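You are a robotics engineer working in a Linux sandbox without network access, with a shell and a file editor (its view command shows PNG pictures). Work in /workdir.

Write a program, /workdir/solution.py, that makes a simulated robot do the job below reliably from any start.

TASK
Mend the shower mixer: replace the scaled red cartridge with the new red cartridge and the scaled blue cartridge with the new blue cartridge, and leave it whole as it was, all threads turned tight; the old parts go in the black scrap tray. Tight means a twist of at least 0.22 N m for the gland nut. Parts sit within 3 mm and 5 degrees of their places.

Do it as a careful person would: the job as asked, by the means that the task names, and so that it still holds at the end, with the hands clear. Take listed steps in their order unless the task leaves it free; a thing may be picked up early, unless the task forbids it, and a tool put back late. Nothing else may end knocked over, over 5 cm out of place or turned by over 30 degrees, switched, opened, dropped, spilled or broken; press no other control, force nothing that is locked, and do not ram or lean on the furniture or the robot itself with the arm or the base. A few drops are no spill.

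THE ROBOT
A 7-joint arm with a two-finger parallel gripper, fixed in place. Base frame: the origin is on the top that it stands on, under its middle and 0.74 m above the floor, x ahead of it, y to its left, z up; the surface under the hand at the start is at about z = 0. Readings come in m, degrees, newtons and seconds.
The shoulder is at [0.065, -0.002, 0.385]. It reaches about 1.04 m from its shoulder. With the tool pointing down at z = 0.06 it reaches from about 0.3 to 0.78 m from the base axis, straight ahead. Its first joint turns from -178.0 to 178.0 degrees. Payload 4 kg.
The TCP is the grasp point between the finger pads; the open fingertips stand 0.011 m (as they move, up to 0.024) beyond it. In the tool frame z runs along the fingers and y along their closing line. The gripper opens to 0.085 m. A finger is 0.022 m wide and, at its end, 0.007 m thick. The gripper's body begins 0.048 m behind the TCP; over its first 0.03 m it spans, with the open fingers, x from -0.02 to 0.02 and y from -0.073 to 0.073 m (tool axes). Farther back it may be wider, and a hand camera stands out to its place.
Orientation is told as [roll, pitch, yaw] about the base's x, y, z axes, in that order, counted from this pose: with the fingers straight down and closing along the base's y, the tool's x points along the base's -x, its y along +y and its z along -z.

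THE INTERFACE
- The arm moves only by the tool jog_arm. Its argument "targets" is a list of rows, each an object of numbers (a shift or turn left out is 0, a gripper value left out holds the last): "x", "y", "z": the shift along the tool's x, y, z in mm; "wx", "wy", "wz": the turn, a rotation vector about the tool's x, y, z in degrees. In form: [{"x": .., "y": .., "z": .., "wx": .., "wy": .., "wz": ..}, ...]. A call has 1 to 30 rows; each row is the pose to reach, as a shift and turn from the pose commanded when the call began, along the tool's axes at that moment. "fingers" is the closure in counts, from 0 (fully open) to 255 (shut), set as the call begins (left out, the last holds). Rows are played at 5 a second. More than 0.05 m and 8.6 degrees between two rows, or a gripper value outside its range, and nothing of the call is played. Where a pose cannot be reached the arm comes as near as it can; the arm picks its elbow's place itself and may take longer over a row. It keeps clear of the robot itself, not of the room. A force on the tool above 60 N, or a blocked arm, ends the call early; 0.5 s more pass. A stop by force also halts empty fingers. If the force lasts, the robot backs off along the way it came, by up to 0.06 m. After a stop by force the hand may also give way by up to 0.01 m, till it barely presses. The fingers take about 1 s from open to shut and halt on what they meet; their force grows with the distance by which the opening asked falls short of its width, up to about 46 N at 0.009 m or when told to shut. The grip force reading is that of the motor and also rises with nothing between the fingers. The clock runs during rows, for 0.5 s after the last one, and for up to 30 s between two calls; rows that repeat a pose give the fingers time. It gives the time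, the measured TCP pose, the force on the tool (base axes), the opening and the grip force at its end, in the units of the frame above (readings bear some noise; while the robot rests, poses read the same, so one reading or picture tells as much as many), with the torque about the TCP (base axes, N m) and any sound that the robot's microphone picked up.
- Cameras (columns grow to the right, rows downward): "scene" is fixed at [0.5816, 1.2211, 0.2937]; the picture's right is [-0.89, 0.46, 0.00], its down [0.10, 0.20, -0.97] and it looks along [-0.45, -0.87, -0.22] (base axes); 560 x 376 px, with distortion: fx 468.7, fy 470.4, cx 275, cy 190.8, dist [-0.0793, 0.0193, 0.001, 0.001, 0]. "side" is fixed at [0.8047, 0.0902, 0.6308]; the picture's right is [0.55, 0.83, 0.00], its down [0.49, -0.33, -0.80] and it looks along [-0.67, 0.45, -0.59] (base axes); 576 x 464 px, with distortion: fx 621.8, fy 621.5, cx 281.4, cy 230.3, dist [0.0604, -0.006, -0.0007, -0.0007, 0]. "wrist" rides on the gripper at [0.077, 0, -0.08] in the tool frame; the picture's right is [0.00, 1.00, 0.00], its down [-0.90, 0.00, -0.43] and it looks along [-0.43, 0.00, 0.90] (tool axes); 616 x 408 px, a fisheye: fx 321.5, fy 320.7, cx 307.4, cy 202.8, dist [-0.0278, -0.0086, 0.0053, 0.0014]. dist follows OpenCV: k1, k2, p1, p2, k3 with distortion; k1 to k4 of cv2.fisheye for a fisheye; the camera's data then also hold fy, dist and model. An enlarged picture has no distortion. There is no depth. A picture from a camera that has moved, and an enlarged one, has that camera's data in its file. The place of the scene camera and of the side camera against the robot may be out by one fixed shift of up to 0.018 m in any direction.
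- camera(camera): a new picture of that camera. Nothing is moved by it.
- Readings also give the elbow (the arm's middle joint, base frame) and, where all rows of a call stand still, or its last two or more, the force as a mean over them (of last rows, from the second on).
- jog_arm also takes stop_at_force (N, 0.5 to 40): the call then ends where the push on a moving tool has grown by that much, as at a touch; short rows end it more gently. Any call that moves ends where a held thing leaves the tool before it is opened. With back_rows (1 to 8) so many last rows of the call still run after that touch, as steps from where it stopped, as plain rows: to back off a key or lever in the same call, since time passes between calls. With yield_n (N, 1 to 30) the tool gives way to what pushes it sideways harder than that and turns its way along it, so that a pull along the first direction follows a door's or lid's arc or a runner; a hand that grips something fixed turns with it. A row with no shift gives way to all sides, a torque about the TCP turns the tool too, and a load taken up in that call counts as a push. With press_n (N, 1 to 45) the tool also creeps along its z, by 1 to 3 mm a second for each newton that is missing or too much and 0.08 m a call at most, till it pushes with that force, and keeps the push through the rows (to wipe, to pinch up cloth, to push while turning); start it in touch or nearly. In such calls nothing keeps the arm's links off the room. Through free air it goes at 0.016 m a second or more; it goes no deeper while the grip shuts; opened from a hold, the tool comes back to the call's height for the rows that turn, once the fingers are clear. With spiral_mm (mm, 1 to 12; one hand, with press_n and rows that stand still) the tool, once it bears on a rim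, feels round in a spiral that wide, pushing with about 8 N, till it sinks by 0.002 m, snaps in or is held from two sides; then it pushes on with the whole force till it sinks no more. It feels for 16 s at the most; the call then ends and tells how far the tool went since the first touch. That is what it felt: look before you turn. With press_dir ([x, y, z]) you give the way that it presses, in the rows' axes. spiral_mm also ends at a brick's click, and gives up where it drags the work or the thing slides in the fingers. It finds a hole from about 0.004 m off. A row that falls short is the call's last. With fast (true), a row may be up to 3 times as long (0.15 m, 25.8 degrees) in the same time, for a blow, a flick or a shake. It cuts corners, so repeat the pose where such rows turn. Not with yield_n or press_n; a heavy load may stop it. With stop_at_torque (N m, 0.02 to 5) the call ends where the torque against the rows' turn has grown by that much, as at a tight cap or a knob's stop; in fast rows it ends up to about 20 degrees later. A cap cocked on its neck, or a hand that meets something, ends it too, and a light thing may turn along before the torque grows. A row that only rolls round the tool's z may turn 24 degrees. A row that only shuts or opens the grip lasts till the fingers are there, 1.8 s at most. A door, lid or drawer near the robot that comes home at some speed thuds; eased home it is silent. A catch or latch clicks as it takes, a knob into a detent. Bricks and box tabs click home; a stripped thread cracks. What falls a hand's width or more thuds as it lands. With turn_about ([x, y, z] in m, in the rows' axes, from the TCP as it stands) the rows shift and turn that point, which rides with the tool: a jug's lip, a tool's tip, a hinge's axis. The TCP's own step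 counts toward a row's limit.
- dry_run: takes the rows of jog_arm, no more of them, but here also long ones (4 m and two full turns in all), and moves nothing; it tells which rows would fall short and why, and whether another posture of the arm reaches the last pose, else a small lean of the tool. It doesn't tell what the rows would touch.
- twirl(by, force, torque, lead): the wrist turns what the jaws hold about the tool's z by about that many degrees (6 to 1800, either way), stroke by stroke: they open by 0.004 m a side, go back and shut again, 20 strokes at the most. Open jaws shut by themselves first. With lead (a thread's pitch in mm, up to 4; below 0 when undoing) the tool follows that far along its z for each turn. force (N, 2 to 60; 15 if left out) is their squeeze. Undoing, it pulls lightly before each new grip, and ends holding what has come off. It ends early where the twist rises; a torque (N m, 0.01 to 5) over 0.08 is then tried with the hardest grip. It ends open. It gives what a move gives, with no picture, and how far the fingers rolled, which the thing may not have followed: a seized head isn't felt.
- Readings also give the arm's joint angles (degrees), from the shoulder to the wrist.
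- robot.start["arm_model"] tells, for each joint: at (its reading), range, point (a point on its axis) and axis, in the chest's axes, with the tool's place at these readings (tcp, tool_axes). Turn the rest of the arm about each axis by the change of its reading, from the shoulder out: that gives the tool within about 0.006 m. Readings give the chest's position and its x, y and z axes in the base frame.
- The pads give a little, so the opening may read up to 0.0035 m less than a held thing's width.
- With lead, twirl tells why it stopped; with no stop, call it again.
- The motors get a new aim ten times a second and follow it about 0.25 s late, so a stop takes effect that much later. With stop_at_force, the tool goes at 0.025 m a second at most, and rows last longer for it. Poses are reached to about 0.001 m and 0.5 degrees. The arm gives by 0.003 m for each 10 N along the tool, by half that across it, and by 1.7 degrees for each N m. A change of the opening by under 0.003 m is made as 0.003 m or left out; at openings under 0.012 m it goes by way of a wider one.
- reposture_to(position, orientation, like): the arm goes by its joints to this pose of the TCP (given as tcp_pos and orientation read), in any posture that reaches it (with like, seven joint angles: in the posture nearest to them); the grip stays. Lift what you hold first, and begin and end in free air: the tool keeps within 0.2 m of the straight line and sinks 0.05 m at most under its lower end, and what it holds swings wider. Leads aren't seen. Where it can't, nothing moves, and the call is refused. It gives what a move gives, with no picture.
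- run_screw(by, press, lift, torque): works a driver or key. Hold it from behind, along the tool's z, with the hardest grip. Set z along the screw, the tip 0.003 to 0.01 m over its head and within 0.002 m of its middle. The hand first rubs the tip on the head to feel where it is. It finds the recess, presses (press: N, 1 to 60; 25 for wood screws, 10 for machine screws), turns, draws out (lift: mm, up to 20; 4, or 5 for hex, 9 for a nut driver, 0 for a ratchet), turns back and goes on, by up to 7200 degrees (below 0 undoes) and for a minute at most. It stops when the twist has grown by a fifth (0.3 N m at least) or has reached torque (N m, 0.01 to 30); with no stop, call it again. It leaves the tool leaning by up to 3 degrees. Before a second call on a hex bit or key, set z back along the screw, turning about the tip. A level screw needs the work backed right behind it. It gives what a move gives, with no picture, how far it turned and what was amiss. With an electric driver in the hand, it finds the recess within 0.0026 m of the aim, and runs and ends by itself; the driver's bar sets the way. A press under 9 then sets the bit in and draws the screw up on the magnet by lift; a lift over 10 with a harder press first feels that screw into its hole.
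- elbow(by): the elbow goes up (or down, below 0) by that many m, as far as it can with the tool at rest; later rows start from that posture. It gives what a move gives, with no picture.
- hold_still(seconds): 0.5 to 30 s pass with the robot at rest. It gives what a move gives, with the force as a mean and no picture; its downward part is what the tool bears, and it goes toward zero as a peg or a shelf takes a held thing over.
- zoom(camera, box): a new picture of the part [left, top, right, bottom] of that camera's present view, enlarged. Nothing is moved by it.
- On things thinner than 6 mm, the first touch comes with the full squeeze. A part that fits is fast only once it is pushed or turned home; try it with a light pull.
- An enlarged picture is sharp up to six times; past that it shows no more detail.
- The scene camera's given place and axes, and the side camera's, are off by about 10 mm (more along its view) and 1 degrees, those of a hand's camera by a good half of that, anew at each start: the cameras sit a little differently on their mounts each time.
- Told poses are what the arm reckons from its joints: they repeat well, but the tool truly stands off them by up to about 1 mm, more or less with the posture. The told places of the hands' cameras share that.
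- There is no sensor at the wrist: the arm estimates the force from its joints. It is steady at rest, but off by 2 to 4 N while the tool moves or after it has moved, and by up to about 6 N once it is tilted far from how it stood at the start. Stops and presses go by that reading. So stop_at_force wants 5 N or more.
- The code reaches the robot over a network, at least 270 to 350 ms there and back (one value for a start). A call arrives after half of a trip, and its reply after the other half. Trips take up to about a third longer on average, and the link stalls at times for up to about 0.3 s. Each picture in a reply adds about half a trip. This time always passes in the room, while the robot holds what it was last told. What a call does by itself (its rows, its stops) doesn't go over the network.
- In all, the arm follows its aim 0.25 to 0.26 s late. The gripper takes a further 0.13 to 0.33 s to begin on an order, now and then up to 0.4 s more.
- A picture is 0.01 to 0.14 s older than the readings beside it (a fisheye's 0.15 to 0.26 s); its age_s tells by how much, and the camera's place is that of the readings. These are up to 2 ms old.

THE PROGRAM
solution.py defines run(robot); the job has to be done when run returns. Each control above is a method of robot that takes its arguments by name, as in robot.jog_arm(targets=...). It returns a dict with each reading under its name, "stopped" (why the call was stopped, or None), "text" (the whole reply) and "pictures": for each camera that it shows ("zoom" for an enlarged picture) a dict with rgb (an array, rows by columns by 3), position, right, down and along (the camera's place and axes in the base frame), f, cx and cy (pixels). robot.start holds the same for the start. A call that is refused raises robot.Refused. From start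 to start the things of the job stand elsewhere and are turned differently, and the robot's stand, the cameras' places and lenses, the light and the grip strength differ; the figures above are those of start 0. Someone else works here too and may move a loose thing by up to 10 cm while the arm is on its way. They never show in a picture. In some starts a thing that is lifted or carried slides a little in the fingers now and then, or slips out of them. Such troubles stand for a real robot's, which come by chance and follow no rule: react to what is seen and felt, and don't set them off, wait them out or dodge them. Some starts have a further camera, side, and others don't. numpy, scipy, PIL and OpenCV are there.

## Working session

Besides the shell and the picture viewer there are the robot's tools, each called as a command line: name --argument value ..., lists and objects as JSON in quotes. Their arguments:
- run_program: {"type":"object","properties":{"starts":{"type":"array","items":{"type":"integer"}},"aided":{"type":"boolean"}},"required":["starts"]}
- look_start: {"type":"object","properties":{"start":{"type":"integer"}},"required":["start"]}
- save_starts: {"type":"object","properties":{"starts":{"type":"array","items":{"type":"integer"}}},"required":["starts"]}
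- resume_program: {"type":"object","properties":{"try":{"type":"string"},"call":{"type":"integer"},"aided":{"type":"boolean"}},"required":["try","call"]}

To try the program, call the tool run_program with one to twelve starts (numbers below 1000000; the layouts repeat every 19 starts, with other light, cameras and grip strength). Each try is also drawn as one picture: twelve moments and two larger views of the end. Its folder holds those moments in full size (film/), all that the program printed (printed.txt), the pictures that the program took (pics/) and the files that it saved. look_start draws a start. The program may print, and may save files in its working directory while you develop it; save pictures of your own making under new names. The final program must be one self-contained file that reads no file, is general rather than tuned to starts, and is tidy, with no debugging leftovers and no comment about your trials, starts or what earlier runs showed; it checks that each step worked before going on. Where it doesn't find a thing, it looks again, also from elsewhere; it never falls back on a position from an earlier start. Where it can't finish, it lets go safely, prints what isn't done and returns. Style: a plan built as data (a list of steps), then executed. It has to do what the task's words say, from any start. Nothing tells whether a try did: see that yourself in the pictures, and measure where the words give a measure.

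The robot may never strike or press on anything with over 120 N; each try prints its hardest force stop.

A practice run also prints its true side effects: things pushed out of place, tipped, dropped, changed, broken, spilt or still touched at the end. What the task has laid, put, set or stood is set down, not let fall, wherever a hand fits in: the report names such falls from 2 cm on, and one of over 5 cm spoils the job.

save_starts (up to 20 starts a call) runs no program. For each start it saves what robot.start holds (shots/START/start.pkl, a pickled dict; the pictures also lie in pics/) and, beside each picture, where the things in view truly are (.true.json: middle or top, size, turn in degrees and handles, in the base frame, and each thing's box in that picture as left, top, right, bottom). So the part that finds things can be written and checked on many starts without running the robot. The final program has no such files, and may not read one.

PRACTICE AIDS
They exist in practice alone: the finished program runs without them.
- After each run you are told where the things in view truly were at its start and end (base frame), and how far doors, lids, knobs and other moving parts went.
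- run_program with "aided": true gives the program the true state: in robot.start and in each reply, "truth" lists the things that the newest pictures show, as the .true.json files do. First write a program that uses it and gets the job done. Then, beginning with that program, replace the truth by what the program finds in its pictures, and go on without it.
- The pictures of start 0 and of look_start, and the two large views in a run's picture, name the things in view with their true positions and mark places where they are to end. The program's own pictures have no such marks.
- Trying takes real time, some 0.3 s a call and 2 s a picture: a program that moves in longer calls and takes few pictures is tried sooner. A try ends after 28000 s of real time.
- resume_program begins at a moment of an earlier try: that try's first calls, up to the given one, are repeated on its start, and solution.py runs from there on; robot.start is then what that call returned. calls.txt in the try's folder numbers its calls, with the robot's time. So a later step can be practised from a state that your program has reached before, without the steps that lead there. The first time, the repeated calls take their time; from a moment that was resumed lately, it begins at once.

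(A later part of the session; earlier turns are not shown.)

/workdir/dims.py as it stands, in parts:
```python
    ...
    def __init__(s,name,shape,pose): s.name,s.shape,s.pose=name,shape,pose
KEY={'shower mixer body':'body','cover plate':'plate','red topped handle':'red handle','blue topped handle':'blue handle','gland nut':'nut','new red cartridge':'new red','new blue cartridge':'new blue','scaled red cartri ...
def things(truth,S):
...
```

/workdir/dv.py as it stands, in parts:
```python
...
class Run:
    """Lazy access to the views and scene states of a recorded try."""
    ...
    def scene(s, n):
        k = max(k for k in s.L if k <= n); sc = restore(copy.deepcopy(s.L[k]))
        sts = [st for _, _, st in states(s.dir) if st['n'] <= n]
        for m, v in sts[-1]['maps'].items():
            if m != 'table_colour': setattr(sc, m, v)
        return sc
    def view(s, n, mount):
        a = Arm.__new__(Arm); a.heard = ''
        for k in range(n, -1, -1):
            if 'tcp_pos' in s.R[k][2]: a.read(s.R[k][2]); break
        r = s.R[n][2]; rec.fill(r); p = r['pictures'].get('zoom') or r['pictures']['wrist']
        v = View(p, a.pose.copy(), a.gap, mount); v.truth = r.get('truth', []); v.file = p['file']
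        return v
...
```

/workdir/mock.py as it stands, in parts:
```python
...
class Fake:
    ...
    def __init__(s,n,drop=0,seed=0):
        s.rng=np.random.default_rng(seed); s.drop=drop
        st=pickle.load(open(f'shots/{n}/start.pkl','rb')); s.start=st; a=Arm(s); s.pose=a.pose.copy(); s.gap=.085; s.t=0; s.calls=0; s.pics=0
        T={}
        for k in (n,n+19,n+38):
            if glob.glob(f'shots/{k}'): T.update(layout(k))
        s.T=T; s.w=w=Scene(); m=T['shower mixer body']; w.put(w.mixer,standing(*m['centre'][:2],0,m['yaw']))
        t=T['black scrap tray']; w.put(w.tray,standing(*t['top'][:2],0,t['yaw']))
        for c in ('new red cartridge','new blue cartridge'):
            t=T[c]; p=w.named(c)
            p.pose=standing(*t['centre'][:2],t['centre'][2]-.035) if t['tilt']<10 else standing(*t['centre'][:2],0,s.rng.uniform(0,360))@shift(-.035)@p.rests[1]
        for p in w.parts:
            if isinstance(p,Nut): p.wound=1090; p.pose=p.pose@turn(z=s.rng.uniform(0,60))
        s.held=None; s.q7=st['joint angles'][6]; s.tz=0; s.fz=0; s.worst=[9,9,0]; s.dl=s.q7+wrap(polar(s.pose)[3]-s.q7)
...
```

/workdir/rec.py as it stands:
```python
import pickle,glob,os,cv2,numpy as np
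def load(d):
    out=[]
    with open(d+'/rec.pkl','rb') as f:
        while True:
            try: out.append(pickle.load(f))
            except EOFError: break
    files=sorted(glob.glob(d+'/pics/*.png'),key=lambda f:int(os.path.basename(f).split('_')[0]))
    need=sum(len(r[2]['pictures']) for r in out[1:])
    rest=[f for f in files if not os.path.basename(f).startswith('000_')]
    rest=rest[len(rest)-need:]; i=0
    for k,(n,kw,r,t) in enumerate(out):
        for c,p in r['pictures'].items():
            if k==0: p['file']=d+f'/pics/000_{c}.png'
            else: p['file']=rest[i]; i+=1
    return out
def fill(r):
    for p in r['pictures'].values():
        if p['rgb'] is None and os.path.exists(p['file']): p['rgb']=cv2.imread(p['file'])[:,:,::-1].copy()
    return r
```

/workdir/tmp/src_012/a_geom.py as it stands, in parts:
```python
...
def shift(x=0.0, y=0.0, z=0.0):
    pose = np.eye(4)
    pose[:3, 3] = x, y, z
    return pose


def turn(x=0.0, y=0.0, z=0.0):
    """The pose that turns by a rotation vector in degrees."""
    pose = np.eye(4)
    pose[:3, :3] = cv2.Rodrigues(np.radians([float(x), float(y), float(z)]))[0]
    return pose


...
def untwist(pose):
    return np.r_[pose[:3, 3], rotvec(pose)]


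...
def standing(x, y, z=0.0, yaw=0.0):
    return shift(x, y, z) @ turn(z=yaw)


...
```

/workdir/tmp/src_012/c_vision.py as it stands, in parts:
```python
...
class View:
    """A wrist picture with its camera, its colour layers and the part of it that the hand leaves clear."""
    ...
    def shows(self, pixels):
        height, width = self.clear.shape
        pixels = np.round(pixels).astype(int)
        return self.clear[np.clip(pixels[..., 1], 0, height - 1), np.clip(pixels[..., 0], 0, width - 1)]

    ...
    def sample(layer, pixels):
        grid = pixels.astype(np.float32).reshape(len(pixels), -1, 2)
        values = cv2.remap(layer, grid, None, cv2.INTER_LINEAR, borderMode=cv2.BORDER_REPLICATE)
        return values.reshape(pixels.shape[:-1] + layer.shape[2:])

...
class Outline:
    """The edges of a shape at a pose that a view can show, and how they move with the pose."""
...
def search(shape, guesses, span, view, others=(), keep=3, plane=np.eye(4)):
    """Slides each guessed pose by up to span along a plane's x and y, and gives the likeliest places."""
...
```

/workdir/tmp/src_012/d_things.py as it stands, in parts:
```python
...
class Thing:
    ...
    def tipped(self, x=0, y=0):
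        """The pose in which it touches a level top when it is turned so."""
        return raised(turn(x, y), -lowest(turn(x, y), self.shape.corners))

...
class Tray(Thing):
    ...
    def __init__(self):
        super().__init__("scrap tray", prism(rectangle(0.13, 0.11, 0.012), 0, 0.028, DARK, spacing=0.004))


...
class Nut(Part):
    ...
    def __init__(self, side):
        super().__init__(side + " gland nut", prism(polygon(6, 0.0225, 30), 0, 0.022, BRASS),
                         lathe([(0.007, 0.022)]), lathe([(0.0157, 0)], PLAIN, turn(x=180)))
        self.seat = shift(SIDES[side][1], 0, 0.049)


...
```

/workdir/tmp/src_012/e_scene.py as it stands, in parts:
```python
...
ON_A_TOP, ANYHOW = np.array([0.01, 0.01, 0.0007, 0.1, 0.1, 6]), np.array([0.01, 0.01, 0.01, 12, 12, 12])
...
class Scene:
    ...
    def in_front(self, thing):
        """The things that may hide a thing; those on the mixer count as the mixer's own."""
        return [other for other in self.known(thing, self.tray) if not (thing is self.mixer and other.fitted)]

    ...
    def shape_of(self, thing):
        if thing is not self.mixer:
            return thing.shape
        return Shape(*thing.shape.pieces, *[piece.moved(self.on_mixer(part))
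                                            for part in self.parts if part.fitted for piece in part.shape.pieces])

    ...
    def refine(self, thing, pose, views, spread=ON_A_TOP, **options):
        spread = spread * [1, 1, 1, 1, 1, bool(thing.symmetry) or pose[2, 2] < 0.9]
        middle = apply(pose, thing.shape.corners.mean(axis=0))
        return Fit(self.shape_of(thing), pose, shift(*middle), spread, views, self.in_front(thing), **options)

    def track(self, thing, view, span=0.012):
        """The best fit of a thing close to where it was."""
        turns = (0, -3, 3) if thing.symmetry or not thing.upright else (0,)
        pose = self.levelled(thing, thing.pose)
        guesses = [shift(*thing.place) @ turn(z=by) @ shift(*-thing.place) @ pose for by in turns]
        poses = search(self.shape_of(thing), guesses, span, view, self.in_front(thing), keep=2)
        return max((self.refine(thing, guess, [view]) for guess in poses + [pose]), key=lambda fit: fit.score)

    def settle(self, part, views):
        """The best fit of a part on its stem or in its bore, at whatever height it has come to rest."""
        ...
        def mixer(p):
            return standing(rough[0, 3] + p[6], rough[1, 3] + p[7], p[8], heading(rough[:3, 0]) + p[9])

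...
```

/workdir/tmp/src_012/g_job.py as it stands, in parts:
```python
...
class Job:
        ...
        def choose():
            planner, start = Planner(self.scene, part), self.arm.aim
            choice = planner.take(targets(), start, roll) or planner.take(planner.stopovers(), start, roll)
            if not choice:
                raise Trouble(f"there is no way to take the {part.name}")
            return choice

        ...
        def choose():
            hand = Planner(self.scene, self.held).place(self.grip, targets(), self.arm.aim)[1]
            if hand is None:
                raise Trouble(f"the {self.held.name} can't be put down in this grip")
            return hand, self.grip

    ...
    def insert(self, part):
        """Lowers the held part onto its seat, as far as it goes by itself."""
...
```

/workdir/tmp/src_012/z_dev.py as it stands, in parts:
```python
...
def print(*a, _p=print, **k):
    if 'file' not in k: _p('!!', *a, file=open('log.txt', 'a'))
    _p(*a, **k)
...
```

```bash
cd /workdir && cat > bench.py <<'E'
from dv import *
import dev, collections, multiprocessing as mp
def true_scene(r, n):
    """The believed scene with the true places of what the picture shows."""
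    sc = r.scene(n); st = r.L[n]; truth = r.R[n][2].get('truth', []); shown = []
    nuts = [t for t in truth if t['name'] == 'gland nut']
    def pose(t, h): return standing(t['centre'][0], t['centre'][1], t['centre'][2] - h, t['yaw'])
    for thing in [sc.mixer, sc.tray] + sc.parts:
        key = {'mixer': 'shower mixer body'}.get(thing.name, thing.name.replace(' handle', ' topped handle'))
        if isinstance(thing, Nut):
            ref = thing.pose[:3, 3] if thing.pose is not None else thing.last_seen
            ts = [] if ref is None else [t for t in nuts if np.linalg.norm(np.array(t['centre'][:2]) - ref[:2]) < 0.02]
        else: ts = [t for t in truth if t['name'] == key]
        if ts and ts[0].get('tilt', 0) < 1:
            h = {'mixer': .03, 'scrap tray': .014}.get(thing.name, thing.shape.corners[:, 2].max() / 2)
            thing.pose = pose(ts[0], h); shown.append(thing)
            if isinstance(thing, Part): thing.fitted = thing.name != st['held'] and thing.pose[2, 3] > 0.03
        elif ts: thing.pose = None; thing.fitted = False
    for p in sc.parts:
        if p.fitted and p not in shown and sc.mixer.pose is not None: p.pose = sc.mixer.pose @ p.seat
    return sc, shown, st['held']
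def one(args):
    name, variants, step = args
    r = Run(name); out = []; ns = [n for n in sorted(r.L) if np.abs(untwist(r.L[n]['mount'])).max() > 0][:70:step]
    for n in ns:
        sc, shown, held = true_scene(r, n); v = r.view(n, sc.mount)
        for vi, setup in enumerate(variants):
            setup(); rng = np.random.default_rng(n); v = r.view(n, sc.mount)
            for thing in [sc.mixer, sc.tray] + sc.parts:
                kind = thing.name.replace('red ', '').replace('blue ', ''); true = thing.pose
                if thing.name == held: continue
                if thing in shown:
                    if len(Outline(v, sc.shape_of(thing), true, true, sc.in_front(thing))) < 60: continue
                    d = np.linalg.norm(v.eye - thing.place)
                    if thing.fitted:
                        if d > 0.3: continue
                        f = sc.settle(thing, [v]); out.append((vi, 'settle+', kind, f.score, f.count, (f.pose - true)[:3, 3], name, n, thing.name))
                    else:
                        thing.pose = shift(*rng.normal(0, .002, 2)) @ true
                        f = sc.track(thing, v); thing.pose = true
                        out.append((vi, 'track+' if d < .33 else 'far+', kind, f.score, f.count, (f.pose - true)[:3, 3], name, n, thing.name))
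                if isinstance(thing, Part) and not thing.fitted and sc.mixer in shown and np.linalg.norm(v.eye - sc.mixer.place) < 0.33:
                    twin = [p for p in sc.parts if p.fitted and type(p) is type(thing) and np.allclose(p.seat, thing.seat)]
                    if twin or 'scaled' in thing.name: continue
                    thing.pose = None; f = sc.settle(thing, [v])
                    if f.count >= 60: out.append((vi, 'settle-', kind, f.score, f.count, np.zeros(3), name, n, thing.name))
                    thing.pose = true
                    if true is None or np.linalg.norm((true - sc.mixer.pose)[:2, 3]) > 0.1:
                        tilt = rng.choice(list(thing.tilts) + [a[1] for a in thing.askew])
                        g = sc.mixer.pose @ standing(rng.uniform(-.1, .1), rng.uniform(-.04, .04), .008, rng.uniform(0, 360)) @ thing.tipped(y=tilt)
                        for g in search(thing.shape, [g @ turn(z=0)], .012, v, sc.in_front(thing), keep=1):
                            f = sc.refine(thing, g, [v], ANYHOW, reaches=(7, 5, 4, 3, 2, 2))
                            if f.count >= 60: out.append((vi, 'clutter-', kind, f.score, f.count, np.zeros(3), name, n, thing.name))
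    return out
def bench(variants, step=3, runs=None):
    global VAR; VAR = variants
    runs = runs or sorted(glob.glob('runs/012_*'))
    with mp.Pool(2) as p: res = sum(p.map(_go, [(x, step) for x in runs], 1), [])
    D = collections.defaultdict(list)
    for x in res: D[x[1], x[2], x[0]].append(x)
    for k in sorted(D):
        s = np.array([x[3] for x in D[k]]); e = np.array([x[5] for x in D[k]]) * 1000
        if '+' in k[0]: print(f"{k[0]:8} {k[1]:17} v{k[2]} n{len(s):4} lo{np.percentile(s,[0,3,10,50]).round(2)} xy{np.percentile(np.hypot(e[:,0],e[:,1]),[50,95,100]).round(1)} z>2:{(abs(e[:,2])>2).sum()}")
        else: print(f"{k[0]:8} {k[1]:17} v{k[2]} n{len(s):4} hi{np.percentile(s,[50,90,97,100]).round(2)}")
    pickle.dump(res, open('tmp/bench.pkl', 'wb'))
    return res
def _go(a): return one((a[0], VAR, a[1]))
E
cat > tmp/b1.py <<'E'
import sys; sys.path.insert(0,'.')
from bench import *
old = View.contrast
def make(k_along, floor, brass):
    def contrast(self, pixels, normals, paints, width):
        across = width * normals[:, None]; along = across[..., ::-1] * [1, -1]
        inner, outer, a, b = (self.sample(self.rgb, pixels + o) for o in (-across, across, -along, along))
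        step = np.linalg.norm(inner - outer, axis=-1); drift = np.linalg.norm(a - b, axis=-1)
        suits = np.clip((step - 1.5 * self.grain) / (0.015 * (inner + outer).sum(axis=-1) + 4), 0, 1)
        suits *= np.clip((k_along - np.maximum(drift - self.grain, 0) / (step + 1e-3)) / 0.3, 0, 1)
        layer = np.maximum(paints - 1, 0)[:, None, None]
        inner, outer = (np.take_along_axis(self.sample(self.tints, pixels + side * 1.3 * across), layer, 2)[..., 0] for side in (-1, 1))
        coloured = np.maximum(np.clip((inner - outer) / 0.12, 0, 1) * np.clip((inner - 0.03) / 0.09, 0, 1), floor)
        gates = [1.0, coloured, coloured, np.clip((inner - 0.2) / 0.3, brass, 1), np.clip((inner - outer) / 0.25, 0, 1)]
        return step, suits * np.choose(paints[:, None], gates) * self.shows(pixels)
    return lambda: setattr(View, 'contrast', contrast)
t=time.time()
bench([lambda: setattr(View, 'contrast', old), make(9, 0, 1), make(0.5, 0.3, 1)], step=5)
print(time.time()-t)
E
OMP_NUM_THREADS=1 python3 tmp/b1.py
```

```text
clutter- cover plate       v0 n  46 hi[0.15 0.23 0.29 0.33]
clutter- cover plate       v1 n  46 hi[0.15 0.23 0.29 0.33]
clutter- cover plate       v2 n  47 hi[0.1  0.18 0.31 0.39]
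clutter- gland nut         v0 n  10 hi[0.16 0.22 0.23 0.24]
clutter- gland nut         v1 n   9 hi[0.32 0.39 0.54 0.61]
clutter- gland nut         v2 n   8 hi[0.18 0.38 0.51 0.57]
clutter- handle            v0 n  63 hi[0.32 0.51 0.59 0.65]
clutter- handle            v1 n  63 hi[0.32 0.51 0.59 0.65]
clutter- handle            v2 n  65 hi[0.23 0.36 0.41 0.43]
far+     cover plate       v0 n  50 lo[0.66 0.7  0.77 0.87] xy[0.6 2.1 6.3] z>2:0
far+     cover plate       v1 n  50 lo[0.66 0.7  0.77 0.87] xy[0.6 2.1 6.3] z>2:0
far+     cover plate       v2 n  50 lo[0.62 0.65 0.74 0.84] xy[0.6 3.4 6.2] z>2:0
far+     gland nut         v0 n  15 lo[0.36 0.4  0.48 0.62] xy[0.9 1.6 1.7] z>2:0
far+     gland nut         v1 n  15 lo[0.81 0.82 0.84 0.88] xy[0.9 1.6 1.7] z>2:0
far+     gland nut         v2 n  15 lo[0.67 0.68 0.71 0.76] xy[0.9 1.6 1.7] z>2:0
far+     handle            v0 n  76 lo[0.48 0.55 0.63 0.74] xy[0.9 2.  4.1] z>2:0
far+     handle            v1 n  76 lo[0.48 0.55 0.63 0.74] xy[0.9 2.  4.1] z>2:0
far+     handle            v2 n  76 lo[0.43 0.48 0.55 0.64] xy[0.9 1.9 4.5] z>2:0
far+     mixer             v0 n  38 lo[0.48 0.5  0.54 0.63] xy[1.4 3.  6. ] z>2:0
far+     mixer             v1 n  38 lo[0.63 0.64 0.66 0.74] xy[1.4 2.9 6.3] z>2:0
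far+     mixer             v2 n  38 lo[0.46 0.48 0.55 0.61] xy[1.4 2.9 6.5] z>2:0
far+     new cartridge     v0 n  34 lo[0.55 0.58 0.59 0.66] xy[0.9 2.  2.4] z>2:0
far+     new cartridge     v1 n  34 lo[0.73 0.74 0.79 0.83] xy[1.  2.  2.4] z>2:0
far+     new cartridge     v2 n  34 lo[0.5  0.51 0.55 0.64] xy[1.  2.  2.4] z>2:0
far+     scaled cartridge  v0 n  42 lo[0.68 0.69 0.7  0.77] xy[0.9 2.5 3.7] z>2:0
far+     scaled cartridge  v1 n  42 lo[0.68 0.69 0.7  0.77] xy[0.9 2.5 3.7] z>2:0
far+     scaled cartridge  v2 n  42 lo[0.51 0.52 0.52 0.62] xy[0.9 4.8 6.3] z>2:0
far+     scrap tray        v0 n  42 lo[0.47 0.48 0.55 0.67] xy[3.5 5.6 5.7] z>2:0
far+     scrap tray        v1 n  42 lo[0.47 0.48 0.55 0.67] xy[3.5 5.6 5.7] z>2:0
far+     scrap tray        v2 n  42 lo[0.46 0.48 0.54 0.65] xy[3.2 5.7 5.8] z>2:0
settle+  cover plate       v0 n  33 lo[0.67 0.7  0.73 0.81] xy[0.7 1.2 1.4] z>2:0
settle+  cover plate       v1 n  33 lo[0.67 0.7  0.73 0.81] xy[0.7 1.2 1.4] z>2:0
settle+  cover plate       v2 n  33 lo[0.59 0.65 0.67 0.77] xy[0.6 1.1 1.4] z>2:0
settle+  gland nut         v0 n  65 lo[0.17 0.23 0.37 0.62] xy[0.7 1.4 1.5] z>2:0
settle+  gland nut         v1 n  65 lo[0.56 0.69 0.76 0.84] xy[0.6 1.3 1.4] z>2:0
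settle+  gland nut         v2 n  65 lo[0.4  0.48 0.6  0.72] xy[0.6 1.3 1.4] z>2:0
settle+  handle            v0 n  36 lo[0.66 0.67 0.71 0.77] xy[0.6 1.  1.1] z>2:0
settle+  handle            v1 n  36 lo[0.66 0.67 0.71 0.77] xy[0.6 1.  1.1] z>2:0
settle+  handle            v2 n  36 lo[0.59 0.61 0.62 0.69] xy[0.6 1.  1.2] z>2:0
settle+  new cartridge     v0 n  69 lo[0.22 0.29 0.38 0.55] xy[0.8 1.5 1.6] z>2:1
settle+  new cartridge     v1 n  69 lo[0.45 0.54 0.61 0.74] xy[0.7 1.3 1.5] z>2:0
settle+  new cartridge     v2 n  69 lo[0.37 0.41 0.48 0.6 ] xy[0.7 1.4 2. ] z>2:1
settle+  scaled cartridge  v0 n  32 lo[0.56 0.56 0.64 0.72] xy[0.8 1.3 1.7] z>2:2
settle+  scaled cartridge  v1 n  32 lo[0.56 0.56 0.64 0.72] xy[0.8 1.3 1.7] z>2:2
settle+  scaled cartridge  v2 n  32 lo[0.41 0.42 0.49 0.63] xy[0.7 1.1 1.3] z>2:0
settle-  cover plate       v0 n  49 hi[0.25 0.33 0.38 0.42]
settle-  cover plate       v1 n  49 hi[0.25 0.33 0.37 0.42]
settle-  cover plate       v2 n  49 hi[0.18 0.26 0.28 0.36]
settle-  gland nut         v0 n  20 hi[0.26 0.29 0.31 0.32]
settle-  gland nut         v1 n  20 hi[0.39 0.47 0.5  0.51]
settle-  gland nut         v2 n  20 hi[0.22 0.34 0.35 0.35]
settle-  handle            v0 n  77 hi[0.17 0.24 0.26 0.42]
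settle-  handle            v1 n  77 hi[0.17 0.24 0.26 0.42]
settle-  handle            v2 n  78 hi[0.09 0.14 0.18 0.36]
track+   cover plate       v0 n  38 lo[0.67 0.7  0.74 0.87] xy[0.8 1.6 1.8] z>2:0
track+   cover plate       v1 n  38 lo[0.67 0.7  0.74 0.87] xy[0.8 1.6 1.8] z>2:0
track+   cover plate       v2 n  38 lo[0.65 0.69 0.73 0.84] xy[0.8 1.6 1.8] z>2:0
track+   gland nut         v0 n  32 lo[0.2  0.22 0.3  0.6 ] xy[0.6 1.1 1.3] z>2:0
track+   gland nut         v1 n  32 lo[0.71 0.73 0.79 0.85] xy[0.5 1.1 1.3] z>2:0
track+   gland nut         v2 n  32 lo[0.6  0.64 0.67 0.78] xy[0.6 1.1 1.3] z>2:0
track+   handle            v0 n  78 lo[0.61 0.64 0.66 0.75] xy[0.7 1.2 1.4] z>2:0
track+   handle            v1 n  78 lo[0.61 0.64 0.66 0.75] xy[0.7 1.2 1.4] z>2:0
track+   handle            v2 n  78 lo[0.55 0.56 0.59 0.67] xy[0.7 1.2 1.4] z>2:0
track+   mixer             v0 n  93 lo[0.35 0.38 0.45 0.59] xy[1.1 4.2 6.4] z>2:0
track+   mixer             v1 n  93 lo[0.47 0.52 0.56 0.69] xy[1.3 4.6 6.4] z>2:0
track+   mixer             v2 n  93 lo[0.39 0.43 0.47 0.61] xy[1.6 4.5 6.5] z>2:0
track+   new cartridge     v0 n  32 lo[0.33 0.34 0.46 0.6 ] xy[0.7 1.8 2.4] z>2:0
track+   new cartridge     v1 n  32 lo[0.69 0.7  0.72 0.78] xy[0.8 1.9 2.1] z>2:0
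track+   new cartridge     v2 n  32 lo[0.58 0.59 0.6  0.65] xy[0.7 1.9 2.3] z>2:0
track+   scaled cartridge  v0 n  13 lo[0.66 0.67 0.7  0.78] xy[0.6 1.1 1.4] z>2:0
track+   scaled cartridge  v1 n  13 lo[0.66 0.67 0.7  0.78] xy[0.6 1.1 1.4] z>2:0
track+   scaled cartridge  v2 n  13 lo[0.58 0.58 0.61 0.69] xy[0.6 1.1 1.4] z>2:0
track+   scrap tray        v0 n  12 lo[0.57 0.58 0.61 0.8 ] xy[1.5 6.2 6.3] z>2:0
track+   scrap tray        v1 n  12 lo[0.57 0.58 0.61 0.8 ] xy[1.5 6.2 6.3] z>2:0
track+   scrap tray        v2 n  12 lo[0.55 0.56 0.59 0.77] xy[1.3 6.2 6.3] z>2:0
513.2876119613647
```

```bash
cd /workdir && python3 - <<'E'
import pickle,numpy as np,collections
res=pickle.load(open('tmp/bench.pkl','rb'))
for x in res:
    if x[0]==1 and '+' in x[1] and x[2] in('mixer','scrap tray','cover plate') and np.hypot(*x[5][:2])>0.003: print(x[1],x[2],round(x[3],2),x[4],np.round(x[5]*1000,1),x[6][-3:],x[7])
print()
for x in res:
    if x[0]==1 and '+' in x[1] and x[3]<0.56: print(x[1],x[8],round(x[3],2),x[4],np.round(x[5]*1000,1),x[6][-3:],x[7])
E
grep -h "track .* mixer" runs/012_*/log.txt | sed -E 's/.*err \[(.*)\].*/\1/' | python3 -c "
import sys,numpy as np
e=np.array([[float(a) for a in l.split(',')] for l in sys.stdin if l[0] in '-0123456789']); print(len(e),np.percentile(np.hypot(e[:,0],e[:,1]),[50,90,99,100]))"
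```

```text
far+ scrap tray 0.75 88 [-2.5  4.3  0. ] 114 18
far+ scrap tray 0.85 87 [-2.2  5.3 -0. ] 114 42
track+ scrap tray 0.85 84 [ 0.8 -3.4 -0.1] 114 224
track+ mixer 0.63 828 [-1.9  5.1 -0.1] 114 249
track+ mixer 0.56 865 [-3.6  0.4 -0. ] 115 133
far+ scrap tray 0.71 79 [-4.2  3.8  0.1] 115 133
far+ scrap tray 0.82 95 [-1.3  4.7 -0.2] 115 229
track+ mixer 0.69 393 [-1.8 -2.7  0.6] 115 292
far+ scrap tray 0.67 134 [-2.2 -2.4 -0.2] 116 116
track+ mixer 0.56 868 [-1.9  3.1 -0.2] 116 141
far+ scrap tray 0.55 104 [-0.9 -3.5  0. ] 116 200
far+ scrap tray 0.47 116 [-1.3 -2.8 -0. ] 116 229
track+ mixer 0.56 812 [-2.1  4.2  0.9] 116 249
far+ scrap tray 0.68 112 [ 2.7 -1.6 -0.1] 116 271
far+ scrap tray 0.49 108 [ 4.4 -2.2 -0. ] 116 321
far+ scrap tray 0.67 106 [-0.6  5.   0.1] 119 18
far+ scrap tray 0.91 64 [-2.9  4.7  0. ] 119 234
track+ mixer 0.7 814 [-1.5  3.1  0.6] 119 275
track+ mixer 0.59 543 [-3.3  2.7  0.6] 119 309
track+ mixer 0.63 715 [-3.2 -2.   0.3] 120 151
far+ scrap tray 0.72 89 [ 0.2  4.4 -0.2] 120 151
track+ mixer 0.53 848 [ 2.7 -3.7 -0.3] 120 282
far+ scrap tray 0.71 77 [-1.6  3.3  0.1] 120 325
track+ scrap tray 0.82 58 [ 0.2  5.7 -0. ] 120 389
far+ scrap tray 0.72 85 [-1.1  4.   0.1] 123 18
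far+ scrap tray 0.84 93 [ 1.3  4.8 -0. ] 123 160
far+ scrap tray 0.84 93 [ 1.3  4.8 -0. ] 123 211
far+ scrap tray 0.89 85 [ 0.3  5.2 -0.5] 124 19
track+ mixer 0.47 335 [-3.   1.6  0.4] 124 83
track+ scrap tray 0.57 94 [-6.3  0.2  0.1] 124 83
far+ mixer 0.9 60 [ 1.7  4.6 -0. ] 124 104
far+ cover plate 0.94 124 [ 3.9  1.4 -0.1] 124 104
track+ mixer 0.7 780 [-0.9 -3.   0.1] 125 18
far+ cover plate 0.78 74 [-3.1 -5.4 -0. ] 125 101
track+ scrap tray 0.82 77 [-5.  -3.   0.1] 125 224
far+ mixer 0.66 358 [ 6.3 -0.6  0.1] 125 259
track+ mixer 0.76 659 [-0.9  3.   0.1] 127 20
far+ scrap tray 0.68 65 [ 0.8  5.7 -0. ] 127 136
track+ mixer 0.68 658 [1.4 4.3 1. ] 127 280
track+ scrap tray 0.85 59 [-0.3  6.1 -0.1] 127 280
track+ mixer 0.58 700 [-3.   5.7 -0.4] 127 324
far+ scrap tray 0.47 103 [-2.1 -3.   0. ] 130 43
far+ scrap tray 0.57 134 [-4.2 -1.6 -0. ] 130 81
far+ scrap tray 0.78 91 [-5.4  0.5 -0.2] 130 176
track+ mixer 0.47 367 [-3.1  5.1 -0.3] 130 241
far+ scrap tray 0.66 106 [-3.7 -2.   0.1] 130 262
far+ scrap tray 0.67 105 [-4.3 -1.7  0. ] 130 307
far+ scrap tray 0.83 59 [-4.2  0.4 -0. ] 132 19
track+ mixer 0.58 804 [-0.1  3.7  0. ] 132 187
track+ mixer 0.54 808 [-1.4  3.1  0.3] 132 272
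track+ mixer 0.71 83 [-0.1 -4.1  0.1] 132 368

track+ mixer 0.55 599 [-2.3 -0.1  0.1] 114 60
far+ scrap tray 0.54 79 [-0.9 -1.5 -0.2] 115 269
track+ mixer 0.56 868 [-1.9  3.1 -0.2] 116 141
far+ scrap tray 0.55 104 [-0.9 -3.5  0. ] 116 200
far+ scrap tray 0.47 116 [-1.3 -2.8 -0. ] 116 229
settle+ red gland nut 0.56 164 [-0.1 -0.6  0.1] 116 229
track+ mixer 0.56 812 [-2.1  4.2  0.9] 116 249
far+ scrap tray 0.49 108 [ 4.4 -2.2 -0. ] 116 321
track+ mixer 0.56 603 [-1.3 -0.5  0.9] 117 54
settle+ scaled blue cartridge 0.56 92 [ 1.2 -0.3  0. ] 117 54
far+ red handle 0.55 218 [-1.2 -1.  -0.1] 117 157
far+ red handle 0.54 146 [-3.1  2.5  0.1] 117 203
far+ blue handle 0.49 224 [-0.2 -1.1  0. ] 117 203
settle+ new red cartridge 0.54 96 [-0.9 -1.2  0.1] 120 137
far+ red handle 0.48 80 [ 4.1 -0.  -0. ] 120 240
track+ mixer 0.53 721 [ 1.  -0.7 -1.5] 120 268
track+ mixer 0.53 848 [ 2.7 -3.7 -0.3] 120 282
track+ mixer 0.47 335 [-3.   1.6  0.4] 124 83
settle+ scaled red cartridge 0.56 88 [ 0.5  1.  -0. ] 125 58
far+ scrap tray 0.47 103 [-2.1 -3.   0. ] 130 43
track+ mixer 0.55 798 [-2.9 -0.8  0.6] 130 122
settle+ new red cartridge 0.45 102 [ 0.8 -0.8  0. ] 130 176
track+ mixer 0.47 367 [-3.1  5.1 -0.3] 130 241
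settle+ new blue cartridge 0.51 96 [ 1.1 -0.4 -0.1] 130 262
track+ mixer 0.49 888 [-0.8  0.3 -0.1] 130 275
settle+ new blue cartridge 0.54 96 [ 0.8  0.  -0. ] 130 307
track+ mixer 0.54 808 [-1.4  3.1  0.3] 132 272
267 [ 0.6         1.14017543  1.46642084 35.33058165]
```

```bash
cd /workdir && for s in runs/012_*; do awk -v s=${s: -3} '/^==/{step=$2" "$3" "$4" "$5} /in_hand/{ih=$0} /track.*mixer/{tm=$0} /SPIRAL/{sub(/.*err/,"",ih); sub(/.*err/,"",tm); print s, step, "| hand", ih, "mixer", tm, "|", prev}  /feel/{prev=$0; sub(/ roll.*/,"",prev)}' $s/log.txt; done | cut -c1-220; grep -h SPIRAL runs/012_start127/log.txt | cut -c1-420
```

```text
114 fit new red cartridge | hand  [-0.5, 0.3, -0.0] cpu0 mixer  [-0.4, 1.0, -0.2] cpu0 |   feel #127 [219.9, 487.8, 96.5] -> True p[220.4, 487.7, 118.8]
114 fit red gland nut | hand  [-0.7, 1.1, 1.2] cpu1 mixer  [-0.4, 0.7, 0.0] cpu0 |   feel #155 [218.5, 486.4, 74.8] -> True p[218.8, 486.8, 82.6]
115 fit new red cartridge | hand  [-1.7, -0.8, 0.3] cpu0 mixer  [-0.9, 0.2, -0.1] cpu0 |   feel #112 [552.2, 419.1, 97.2] -> True p[552.6, 418.8, 119.9]
116 fit new blue cartridge | hand  [-0.3, -1.5, -1.8] cpu0 mixer  [0.4, -0.3, -0.4] cpu0 |   feel #223 [418.9, 423.6, 97.2] -> True p[418.7, 422.9, 118.2]
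119 fit new red cartridge | hand  [-0.7, -0.1, -0.3] cpu0 mixer  [0.2, 0.4, 0.1] cpu0 |   feel #114 [392.6, 435.0, 96.9] -> True p[392.8, 434.9, 119.5]
119 fit red gland nut | hand  [0.2, 0.1, 0.3] cpu1 mixer  [-0.3, -0.0, -0.1] cpu0 |   feel #131 [391.4, 434.0, 73.9] -> True p[391.5, 434.7, 84.2]
120 fit new red cartridge | hand  [0.8, 0.2, 1.0] cpu0 mixer  [0.8, -0.3, -0.6] cpu0 |   feel #114 [372.7, 502.4, 94.3] -> True p[372.3, 502.5, 117.6]
120 fit red gland nut | hand  [0.8, 0.0, 1.0] cpu1 mixer  [0.7, -0.1, -0.3] cpu0 |   feel #131 [373.7, 504.2, 73.9] -> True p[373.3, 504.9, 85.5]
127 fit new red cartridge | hand  [-0.9, 0.4, -0.5] cpu0 mixer  [-0.3, 0.8, -0.2] cpu0 |   feel #115 [443.4, 441.6, 97.7] -> True p[443.0, 441.3, 119.9]
127 fit new blue cartridge | hand  [-0.7, -0.7, -0.8] cpu0 mixer  [-0.5, 0.4, -0.3] cpu0 |   feel #216 [460.6, 539.3, 96.9] -> True p[460.9, 539.1, 118.4]
132 fit new red cartridge | hand  [0.1, -0.3, 0.6] cpu0 mixer  [-0.3, -0.0, -0.0] cpu0 |   feel #113 [464.1, 479.4, 96.6] -> True p[464.3, 479.3, 119.2]
  SPIRAL t: 344.3 tcp_pos: [0.4427, 0.441, 0.1022] orientation: [0.0, 0.1, -175.6] force: [-1.2, -0.3, 0.4] mean force: [-1.69, -1.36, 3.83] torque: [-0.14, -0.23, 0.01] finger_gap: 0.0116 grasp_force: 39.7 joint angles: [46.4, 56.2, -4.8, 75.5, 5.4, 48.4, -48.3] elbow: [0.3052, 0.2492, 0.6201] joints allow a turn about the tool's z of: [170.0, -260.0] the tool went since the first touch: [-0.0002, -0.0005, -0.0179] 
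  SPIRAL t: 650.8 tcp_pos: [0.461, 0.5387, 0.1014] orientation: [0.0, 0.0, -130.5] force: [-0.5, 1.2, 0.3] mean force: [-1.76, -0.83, 4.48] torque: [-0.25, -0.16, -0.06] finger_gap: 0.0119 grasp_force: 39.4 joint angles: [51.3, 67.6, -5.6, 48.1, 5.8, 64.5, -6.4] elbow: [0.3071, 0.3, 0.5462] joints allow a turn about the tool's z of: [190.0, -200.0] the tool went since the first touch: [0.0001, -0.0007, -0.0175] chest
```

```bash
cd /workdir && awk '/== tighten red/,/== remove blue gland/' runs/012_start120/log.txt | cut -c1-170 | head -60; for s in 116 130; do echo == $s; grep -n -E "feel|roll #|mixer: s|^!!" runs/012_start$s/log.txt | awk -F: '$1>230' | grep -B8 -A6 -m1 -E "mixer: s0.[0-3]|missed|d\[-?[0-9]{2}|, -?[0-9]{2}\.[0-9], -?[0-9]\.[0-9]\] r" | cut -c1-190; done
```

```text
== tighten red gland nut #137 t401.9 real1291
  look #140 t409.7 p[373.0, 504.0, 169.0] roll97 lean0
    track #140 mixer: s0.59 n704 [414.0, 533.5, -0.2] y35.6 t0.0 d[0.2, 0.4, -0.4] r[-0.0, 0.0, 0.1] err [0.1, 0.5, -0.2] cpu0
    settle #140 red gland nut: s0.39 n134 [373.2, 504.5, 54.9] y65.8 t0.1 d[-0.2, 0.1, 0.1] r[0.0, 0.0, 0.5] err [0.2, 0.5, -0.1] cpu1
  look #142 t413.6 p[373.0, 505.0, 200.0] roll110 lean0
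  look #145 t419.3 p[374.0, 504.0, 200.0] roll0 lean0
  look #148 t425.3 p[374.0, 504.0, 200.0] roll-110 lean0
    settle #148 red gland nut: s0.50 n460 [372.8, 503.9, 55.1] y5.3 t0.1  err [-0.2, -0.1, 0.1] cpu2
    pin_down red gland nut: none cpu0
  EXAMINED red gland nut True True [372.8, 503.9, 55.1] y5.3 t0.1 [{'centre': [0.373, 0.504, 0.066], 'yaw': -175.0, 'tilt': 0}, {'centre': [0.454, 0.562, 0.06], 'yaw': 35
  look #151 t434.7 p[372.0, 504.0, 168.0] roll97 lean0
    track #151 mixer: s0.60 n701 [414.4, 533.4, 0.1] y35.6 t0.1 d[0.8, 0.3, 0.3] r[-0.1, -0.0, 0.1] err [0.4, 0.4, 0.1] cpu0
    settle #151 red gland nut: s0.44 n136 [373.5, 504.3, 55.5] y6.0 t0.1 d[-0.2, 0.0, 0.1] r[0.0, 0.0, 0.7] err [0.5, 0.2, 0.5] cpu2
  feel #152 [373.5, 504.2, 80.5] -> False p[373.3, 503.5, 80.3] roll98 lean0.1 F[-1.1, 0.9, 1.6] Tz-0.02 gap0.0551
  roll #154 247.9 -> False p[372.9, 505.0, 79.3] roll-150 lean0.2 F[-2.3, 0.4, 0.7] Tz0.08 gap0.0389
  roll #156 -300.0 -> False p[373.5, 503.5, 78.9] roll150 lean0.1 F[-0.9, 0.9, -0.8] Tz-0.17 gap0.0551
  roll #158 300.0 -> True p[372.7, 504.4, 78.5] roll-48 lean0.1 F[-2.2, 1.1, -0.4] Tz-0.05 gap0.0389
  roll #159 1.5 -> False p[372.7, 504.4, 78.5] roll-48 lean0.2 F[-1.1, 0.7, -0.7] Tz0.07 gap0.0389
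  roll #160 1.5 -> False p[372.7, 504.4, 78.5] roll-50 lean0.2 F[-0.9, 0.7, -1.0] Tz0.13 gap0.0389
  roll #161 1.5 -> False p[372.7, 504.4, 78.5] roll-51 lean0.2 F[-0.6, 0.6, -0.6] Tz0.12 gap0.0389
  roll #162 1.5 -> False p[372.7, 504.4, 78.5] roll-53 lean0.2 F[-0.4, 0.9, 0.0] Tz0.07 gap0.0389
  roll #163 1.5 -> False p[372.7, 504.4, 78.5] roll-55 lean0.2 F[-0.5, -0.8, -0.3] Tz0.12 gap0.0389
  roll #164 1.5 -> False p[372.7, 504.4, 78.5] roll-56 lean0.2 F[-0.8, -0.7, 0.3] Tz0.07 gap0.0389
  roll #165 1.5 -> False p[372.7, 504.4, 78.5] roll-58 lean0.2 F[-0.5, -0.5, 0.4] Tz0.21 gap0.0389
  roll #166 1.5 -> False p[372.7, 504.4, 78.5] roll-59 lean0.2 F[-1.1, 0.6, 1.0] Tz0.16 gap0.0389
  roll #167 1.5 -> False p[372.7, 504.4, 78.5] roll-61 lean0.2 F[-0.8, 0.7, -0.2] Tz0.14 gap0.0389
  roll #168 1.5 -> False p[372.7, 504.4, 78.5] roll-62 lean0.2 F[-1.0, 0.5, 0.7] Tz0.02 gap0.0389
  roll #169 87.5 -> False p[372.8, 504.6, 77.8] roll-150 lean0.2 F[-0.8, -0.5, -0.7] Tz-0.14 gap0.0389
  roll #171 -300.0 -> False p[373.4, 504.1, 77.8] roll151 lean0.2 F[-0.9, 1.6, -0.5] Tz-0.08 gap0.0551
  roll #173 300.0 -> True p[372.8, 504.4, 77.8] roll117 lean0.1 F[-0.1, 0.9, 0.6] Tz0.04 gap0.0389
  roll #174 1.5 -> False p[372.8, 504.5, 77.8] roll116 lean0.1 F[1.4, -0.7, 0.3] Tz-0.03 gap0.0389
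  roll #175 1.5 -> False p[372.9, 504.4, 77.8] roll114 lean0.1 F[-0.6, 2.0, 0.4] Tz0.05 gap0.0389
  roll #176 1.5 -> False p[372.9, 504.4, 77.8] roll113 lean0.2 F[-2.9, 2.3, -1.0] Tz-0.04 gap0.0389
  roll #177 1.5 -> False p[372.9, 504.4, 77.8] roll111 lean0.2 F[-1.7, 1.8, -0.5] Tz-0.04 gap0.0389
  roll #178 1.5 -> False p[372.9, 504.4, 77.8] roll110 lean0.1 F[-0.7, 1.0, 0.1] Tz-0.05 gap0.0389
  roll #179 1.5 -> False p[372.8, 504.5, 77.8] roll108 lean0.2 F[0.8, -1.1, -0.2] Tz-0.07 gap0.0389
  roll #180 1.5 -> False p[372.8, 504.5, 77.8] roll107 lean0.2 F[1.3, -1.9, -0.3] Tz-0.17 gap0.0389
  roll #181 1.5 -> False p[372.9, 504.5, 77.8] roll105 lean0.1 F[-1.7, 1.1, 0.1] Tz-0.17 gap0.0389
  roll #182 1.5 -> False p[372.9, 504.4, 77.8] roll104 lean0.1 F[-2.5, 2.4, -0.7] Tz-0.03 gap0.0389
  roll #183 1.5 -> False p[372.9, 504.5, 77.8] roll102 lean0.1 F[0.0, -0.2, 0.6] Tz-0.19 gap0.0389
  roll #184 252.4 -> True p[372.9, 504.4, 77.6] roll83 lean0.1 F[-0.4, 0.9, 0.1] Tz-0.07 gap0.0389
  roll #185 1.5 -> False p[372.9, 504.4, 77.6] roll82 lean0.1 F[-0.6, 1.1, -1.1] Tz0.01 gap0.0389
  roll #186 1.5 -> False p[372.9, 504.4, 77.6] roll81 lean0.2 F[-0.9, 0.7, -0.7] Tz-0.02 gap0.0389
  roll #187 1.5 -> False p[372.9, 504.4, 77.6] roll79 lean0.2 F[-1.0, 1.1, -0.4] Tz-0.07 gap0.0389
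  roll #188 1.5 -> False p[372.9, 504.4, 77.6] roll78 lean0.2 F[-0.2, 1.1, 0.3] Tz0.0 gap0.0389
  roll #189 1.5 -> False p[372.9, 504.4, 77.6] roll76 lean0.2 F[-0.9, 0.4, -0.3] Tz-0.03 gap0.0389
  roll #190 1.5 -> False p[372.9, 504.4, 77.6] roll74 lean0.3 F[-0.9, 0.7, -0.6] Tz-0.05 gap0.0389
  roll #191 1.5 -> False p[372.9, 504.4, 77.6] roll73 lean0.3 F[-0.8, 0.3, -0.4] Tz-0.01 gap0.0389
  roll #192 1.5 -> False p[372.9, 504.4, 77.6] roll71 lean0.3 F[-0.2, 1.0, -0.6] Tz-0.04 gap0.0389
  roll #193 1.5 -> False p[372.9, 504.4, 77.6] roll70 lean0.3 F[-1.0, 0.8, 0.4] Tz-0.06 gap0.0389
  roll #194 1.5 -> False p[372.9, 504.4, 77.6] roll68 lean0.3 F[-1.0, 1.1, 0.1] Tz-0.06 gap0.0389
  roll #195 218.3 -> False p[372.8, 504.1, 76.0] roll-150 lean0.4 F[-2.4, 1.2, -0.2] Tz-0.02 gap0.0389
  roll #197 -300.0 -> False p[372.5, 504.1, 76.1] roll150 lean0.2 F[0.2, 0.2, -1.6] Tz-0.07 gap0.0551
  roll #199 217.1 -> False p[372.7, 504.1, 74.9] roll-67 lean0.2 F[0.2, 0.0, 0.7] Tz-0.16 gap0.0389
  roll #200 82.9 -> True p[372.7, 504.2, 74.8] roll-88 lean0.1 F[0.1, 0.8, 0.3] Tz0.01 gap0.0389
  roll #201 1.5 -> False p[372.7, 504.2, 74.8] roll-88 lean0.1 F[-2.0, -0.2, 0.0] Tz0.16 gap0.0389
  roll #202 1.5 -> False p[372.8, 504.2, 74.8] roll-90 lean0.1 F[-1.5, 0.4, 0.1] Tz0.26 gap0.0389
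  roll #203 1.5 -> False p[372.8, 504.2, 74.7] roll-91 lean0.1 F[-1.0, 1.4, 1.9] Tz0.32 gap0.0389
  look #207 t535.8 p[373.0, 504.0, 169.0] roll-92 lean0
    track #207 mixer: s0.68 n868 [413.6, 533.6, -0.5] y35.5 t0.1 d[-0.8, 0.2, -0.6] r[0.0, 0.0, -0.1] err [-0.4, 0.5, -0.5] cpu0
== 116
380:  roll #432 -91.5 -> True p[420.6, 420.2, 77.6] roll60 lean0.3 F[1.9, -2.5, -0.8] Tz-0.01 gap0.0388
381:  roll #433 -90.5 -> True p[420.7, 420.0, 77.5] roll60 lean0.3 F[2.0, -0.7, -1.1] Tz0.0 gap0.0393
382:  roll #434 -90.5 -> True p[421.8, 417.1, 77.5] roll61 lean0.6 F[2.1, -5.8, 0.8] Tz-0.02 gap0.0393
383:  roll #435 -89.5 -> True p[421.9, 416.6, 77.5] roll63 lean0.6 F[1.1, -2.5, -0.1] Tz-0.47 gap0.0393
384:  roll #436 -87.7 -> True p[423.0, 413.8, 77.3] roll64 lean0.9 F[3.0, -6.4, 0.6] Tz0.04 gap0.0417
385:  roll #437 -85.9 -> True p[425.4, 414.1, 77.6] roll79 lean0.9 F[2.5, -2.0, -0.4] Tz0.1 gap0.0
386:  roll #438 -71.4 -> False p[431.1, 413.8, 78.5] roll150 lean1.1 F[6.7, 0.2, -2.0] Tz-0.15 gap0.0
387:  roll #440 300.0 -> False p[426.1, 413.2, 78.1] roll-150 lean0.9 F[0.4, -0.7, -1.9] Tz-0.08 gap0.0556
388:!! tighten blue gland nut: the fingers missed the blue gland nut
389:  feel #443 [423.0, 413.8, 168.7] -> False p[425.6, 413.1, 168.8] roll-150 lean0.9 F[-1.2, 0.5, -1.2] Tz0.01 gap0.0
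391:    track #445 mixer: s0.10 n884 [449.0, 462.5, -0.0] y-145.6 t0.0 d[-12.6, 12.2, -0.0] r[0.1, 0.0, 3.2] err [-16.0, -31.5, -0.0] cpu0
392:    discover #445 mixer: s0.53 n903 [465.7, 493.3, 0.0] y-163.1 t0.1 d[4.2, 42.9, 0.0] r[0.0, -0.0, -14.3] err [0.7, -0.7, 0.0] cpu0
426:!! tighten blue gland nut: the blue gland nut is nowhere in sight
427:  feel #479 [769.2, -125.2, 360.0] -> False p[769.2, -125.4, 360.1] roll0 lean34.9 F[-0.1, 0.7, -1.0] Tz0.0 gap0.0852
460:!! tighten blue gland nut: the blue gland nut is nowhere in sight
== 130
272:  feel #315 [343.4, 470.0, 79.6] -> False p[342.9, 470.3, 79.9] roll-28 lean0.1 F[-1.1, -0.4, 1.7] Tz0.28 gap0.0552
273:  feel #317 [343.4, 470.0, 85.6] -> True p[342.7, 469.3, 79.9] roll-28 lean0.2 F[-0.6, -4.0, 1.1] Tz0.16 gap0.0388
274:  roll #319 -177.5 -> True p[344.5, 470.1, 79.4] roll-22 lean0.2 F[1.5, 2.6, 0.1] Tz0.11 gap0.0388
275:  roll #320 -172.0 -> False p[346.2, 471.8, 82.3] roll150 lean0.4 F[4.2, 1.0, 0.6] Tz0.06 gap0.0388
276:  roll #322 300.0 -> False p[342.6, 469.7, 80.6] roll-150 lean0.2 F[-1.2, -0.2, 0.3] Tz0.08 gap0.0552
277:  roll #324 -2.5 -> False p[345.2, 468.7, 81.1] roll-148 lean0.4 F[1.8, -1.6, 1.9] Tz0.2 gap0.0388
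278:  feel #325 [343.4, 470.0, 86.6] -> False p[344.4, 468.9, 85.4] roll-148 lean0.4 F[2.7, -0.3, -2.7] Tz-0.03 gap0.0388
279:  feel #326 [343.4, 470.0, 170.3] -> False p[343.3, 469.1, 170.2] roll-148 lean0.2 F[-0.7, 0.0, -1.4] Tz0.14 gap0.0388
281:    track #329 mixer: s0.16 n799 [393.9, 476.0, -0.3] y-174.4 t0.0 d[0.4, 4.2, 0.2] r[0.0, -0.0, 3.4] err [0.9, -10.0, -0.3] cpu0
282:    discover #329 mixer: s0.52 n809 [392.8, 486.1, -0.9] y-162.8 t0.0 d[-0.8, 14.3, -0.4] r[0.0, 0.0, 15.0] err [-0.2, 0.1, -0.9] cpu0
284:  feel #332 [347.3, 468.8, 122.9] -> False p[347.2, 468.9, 122.4] roll-116 lean0.4 F[-0.5, 0.1, -0.7] Tz0.13 gap0.0388
285:  feel #333 [347.3, 468.8, 74.9] -> True p[347.3, 468.8, 81.3] roll-116 lean0.2 F[-0.9, -0.3, 1.7] Tz0.22 gap0.0388
287:    track #337 mixer: s0.60 n833 [392.8, 486.2, -0.6] y-162.8 t0.1 d[0.0, 0.1, 0.2] r[0.1, -0.0, -0.0] err [-0.2, 0.2, -0.6] cpu0
290:    track #340 mixer: s0.59 n851 [393.0, 486.1, -0.4] y-162.8 t0.1 d[0.2, -0.1, 0.2] r[-0.1, 0.0, -0.0] err [0.0, 0.1, -0.4] cpu0
324:!! tighten blue gland nut: the blue gland nut is nowhere in sight
```

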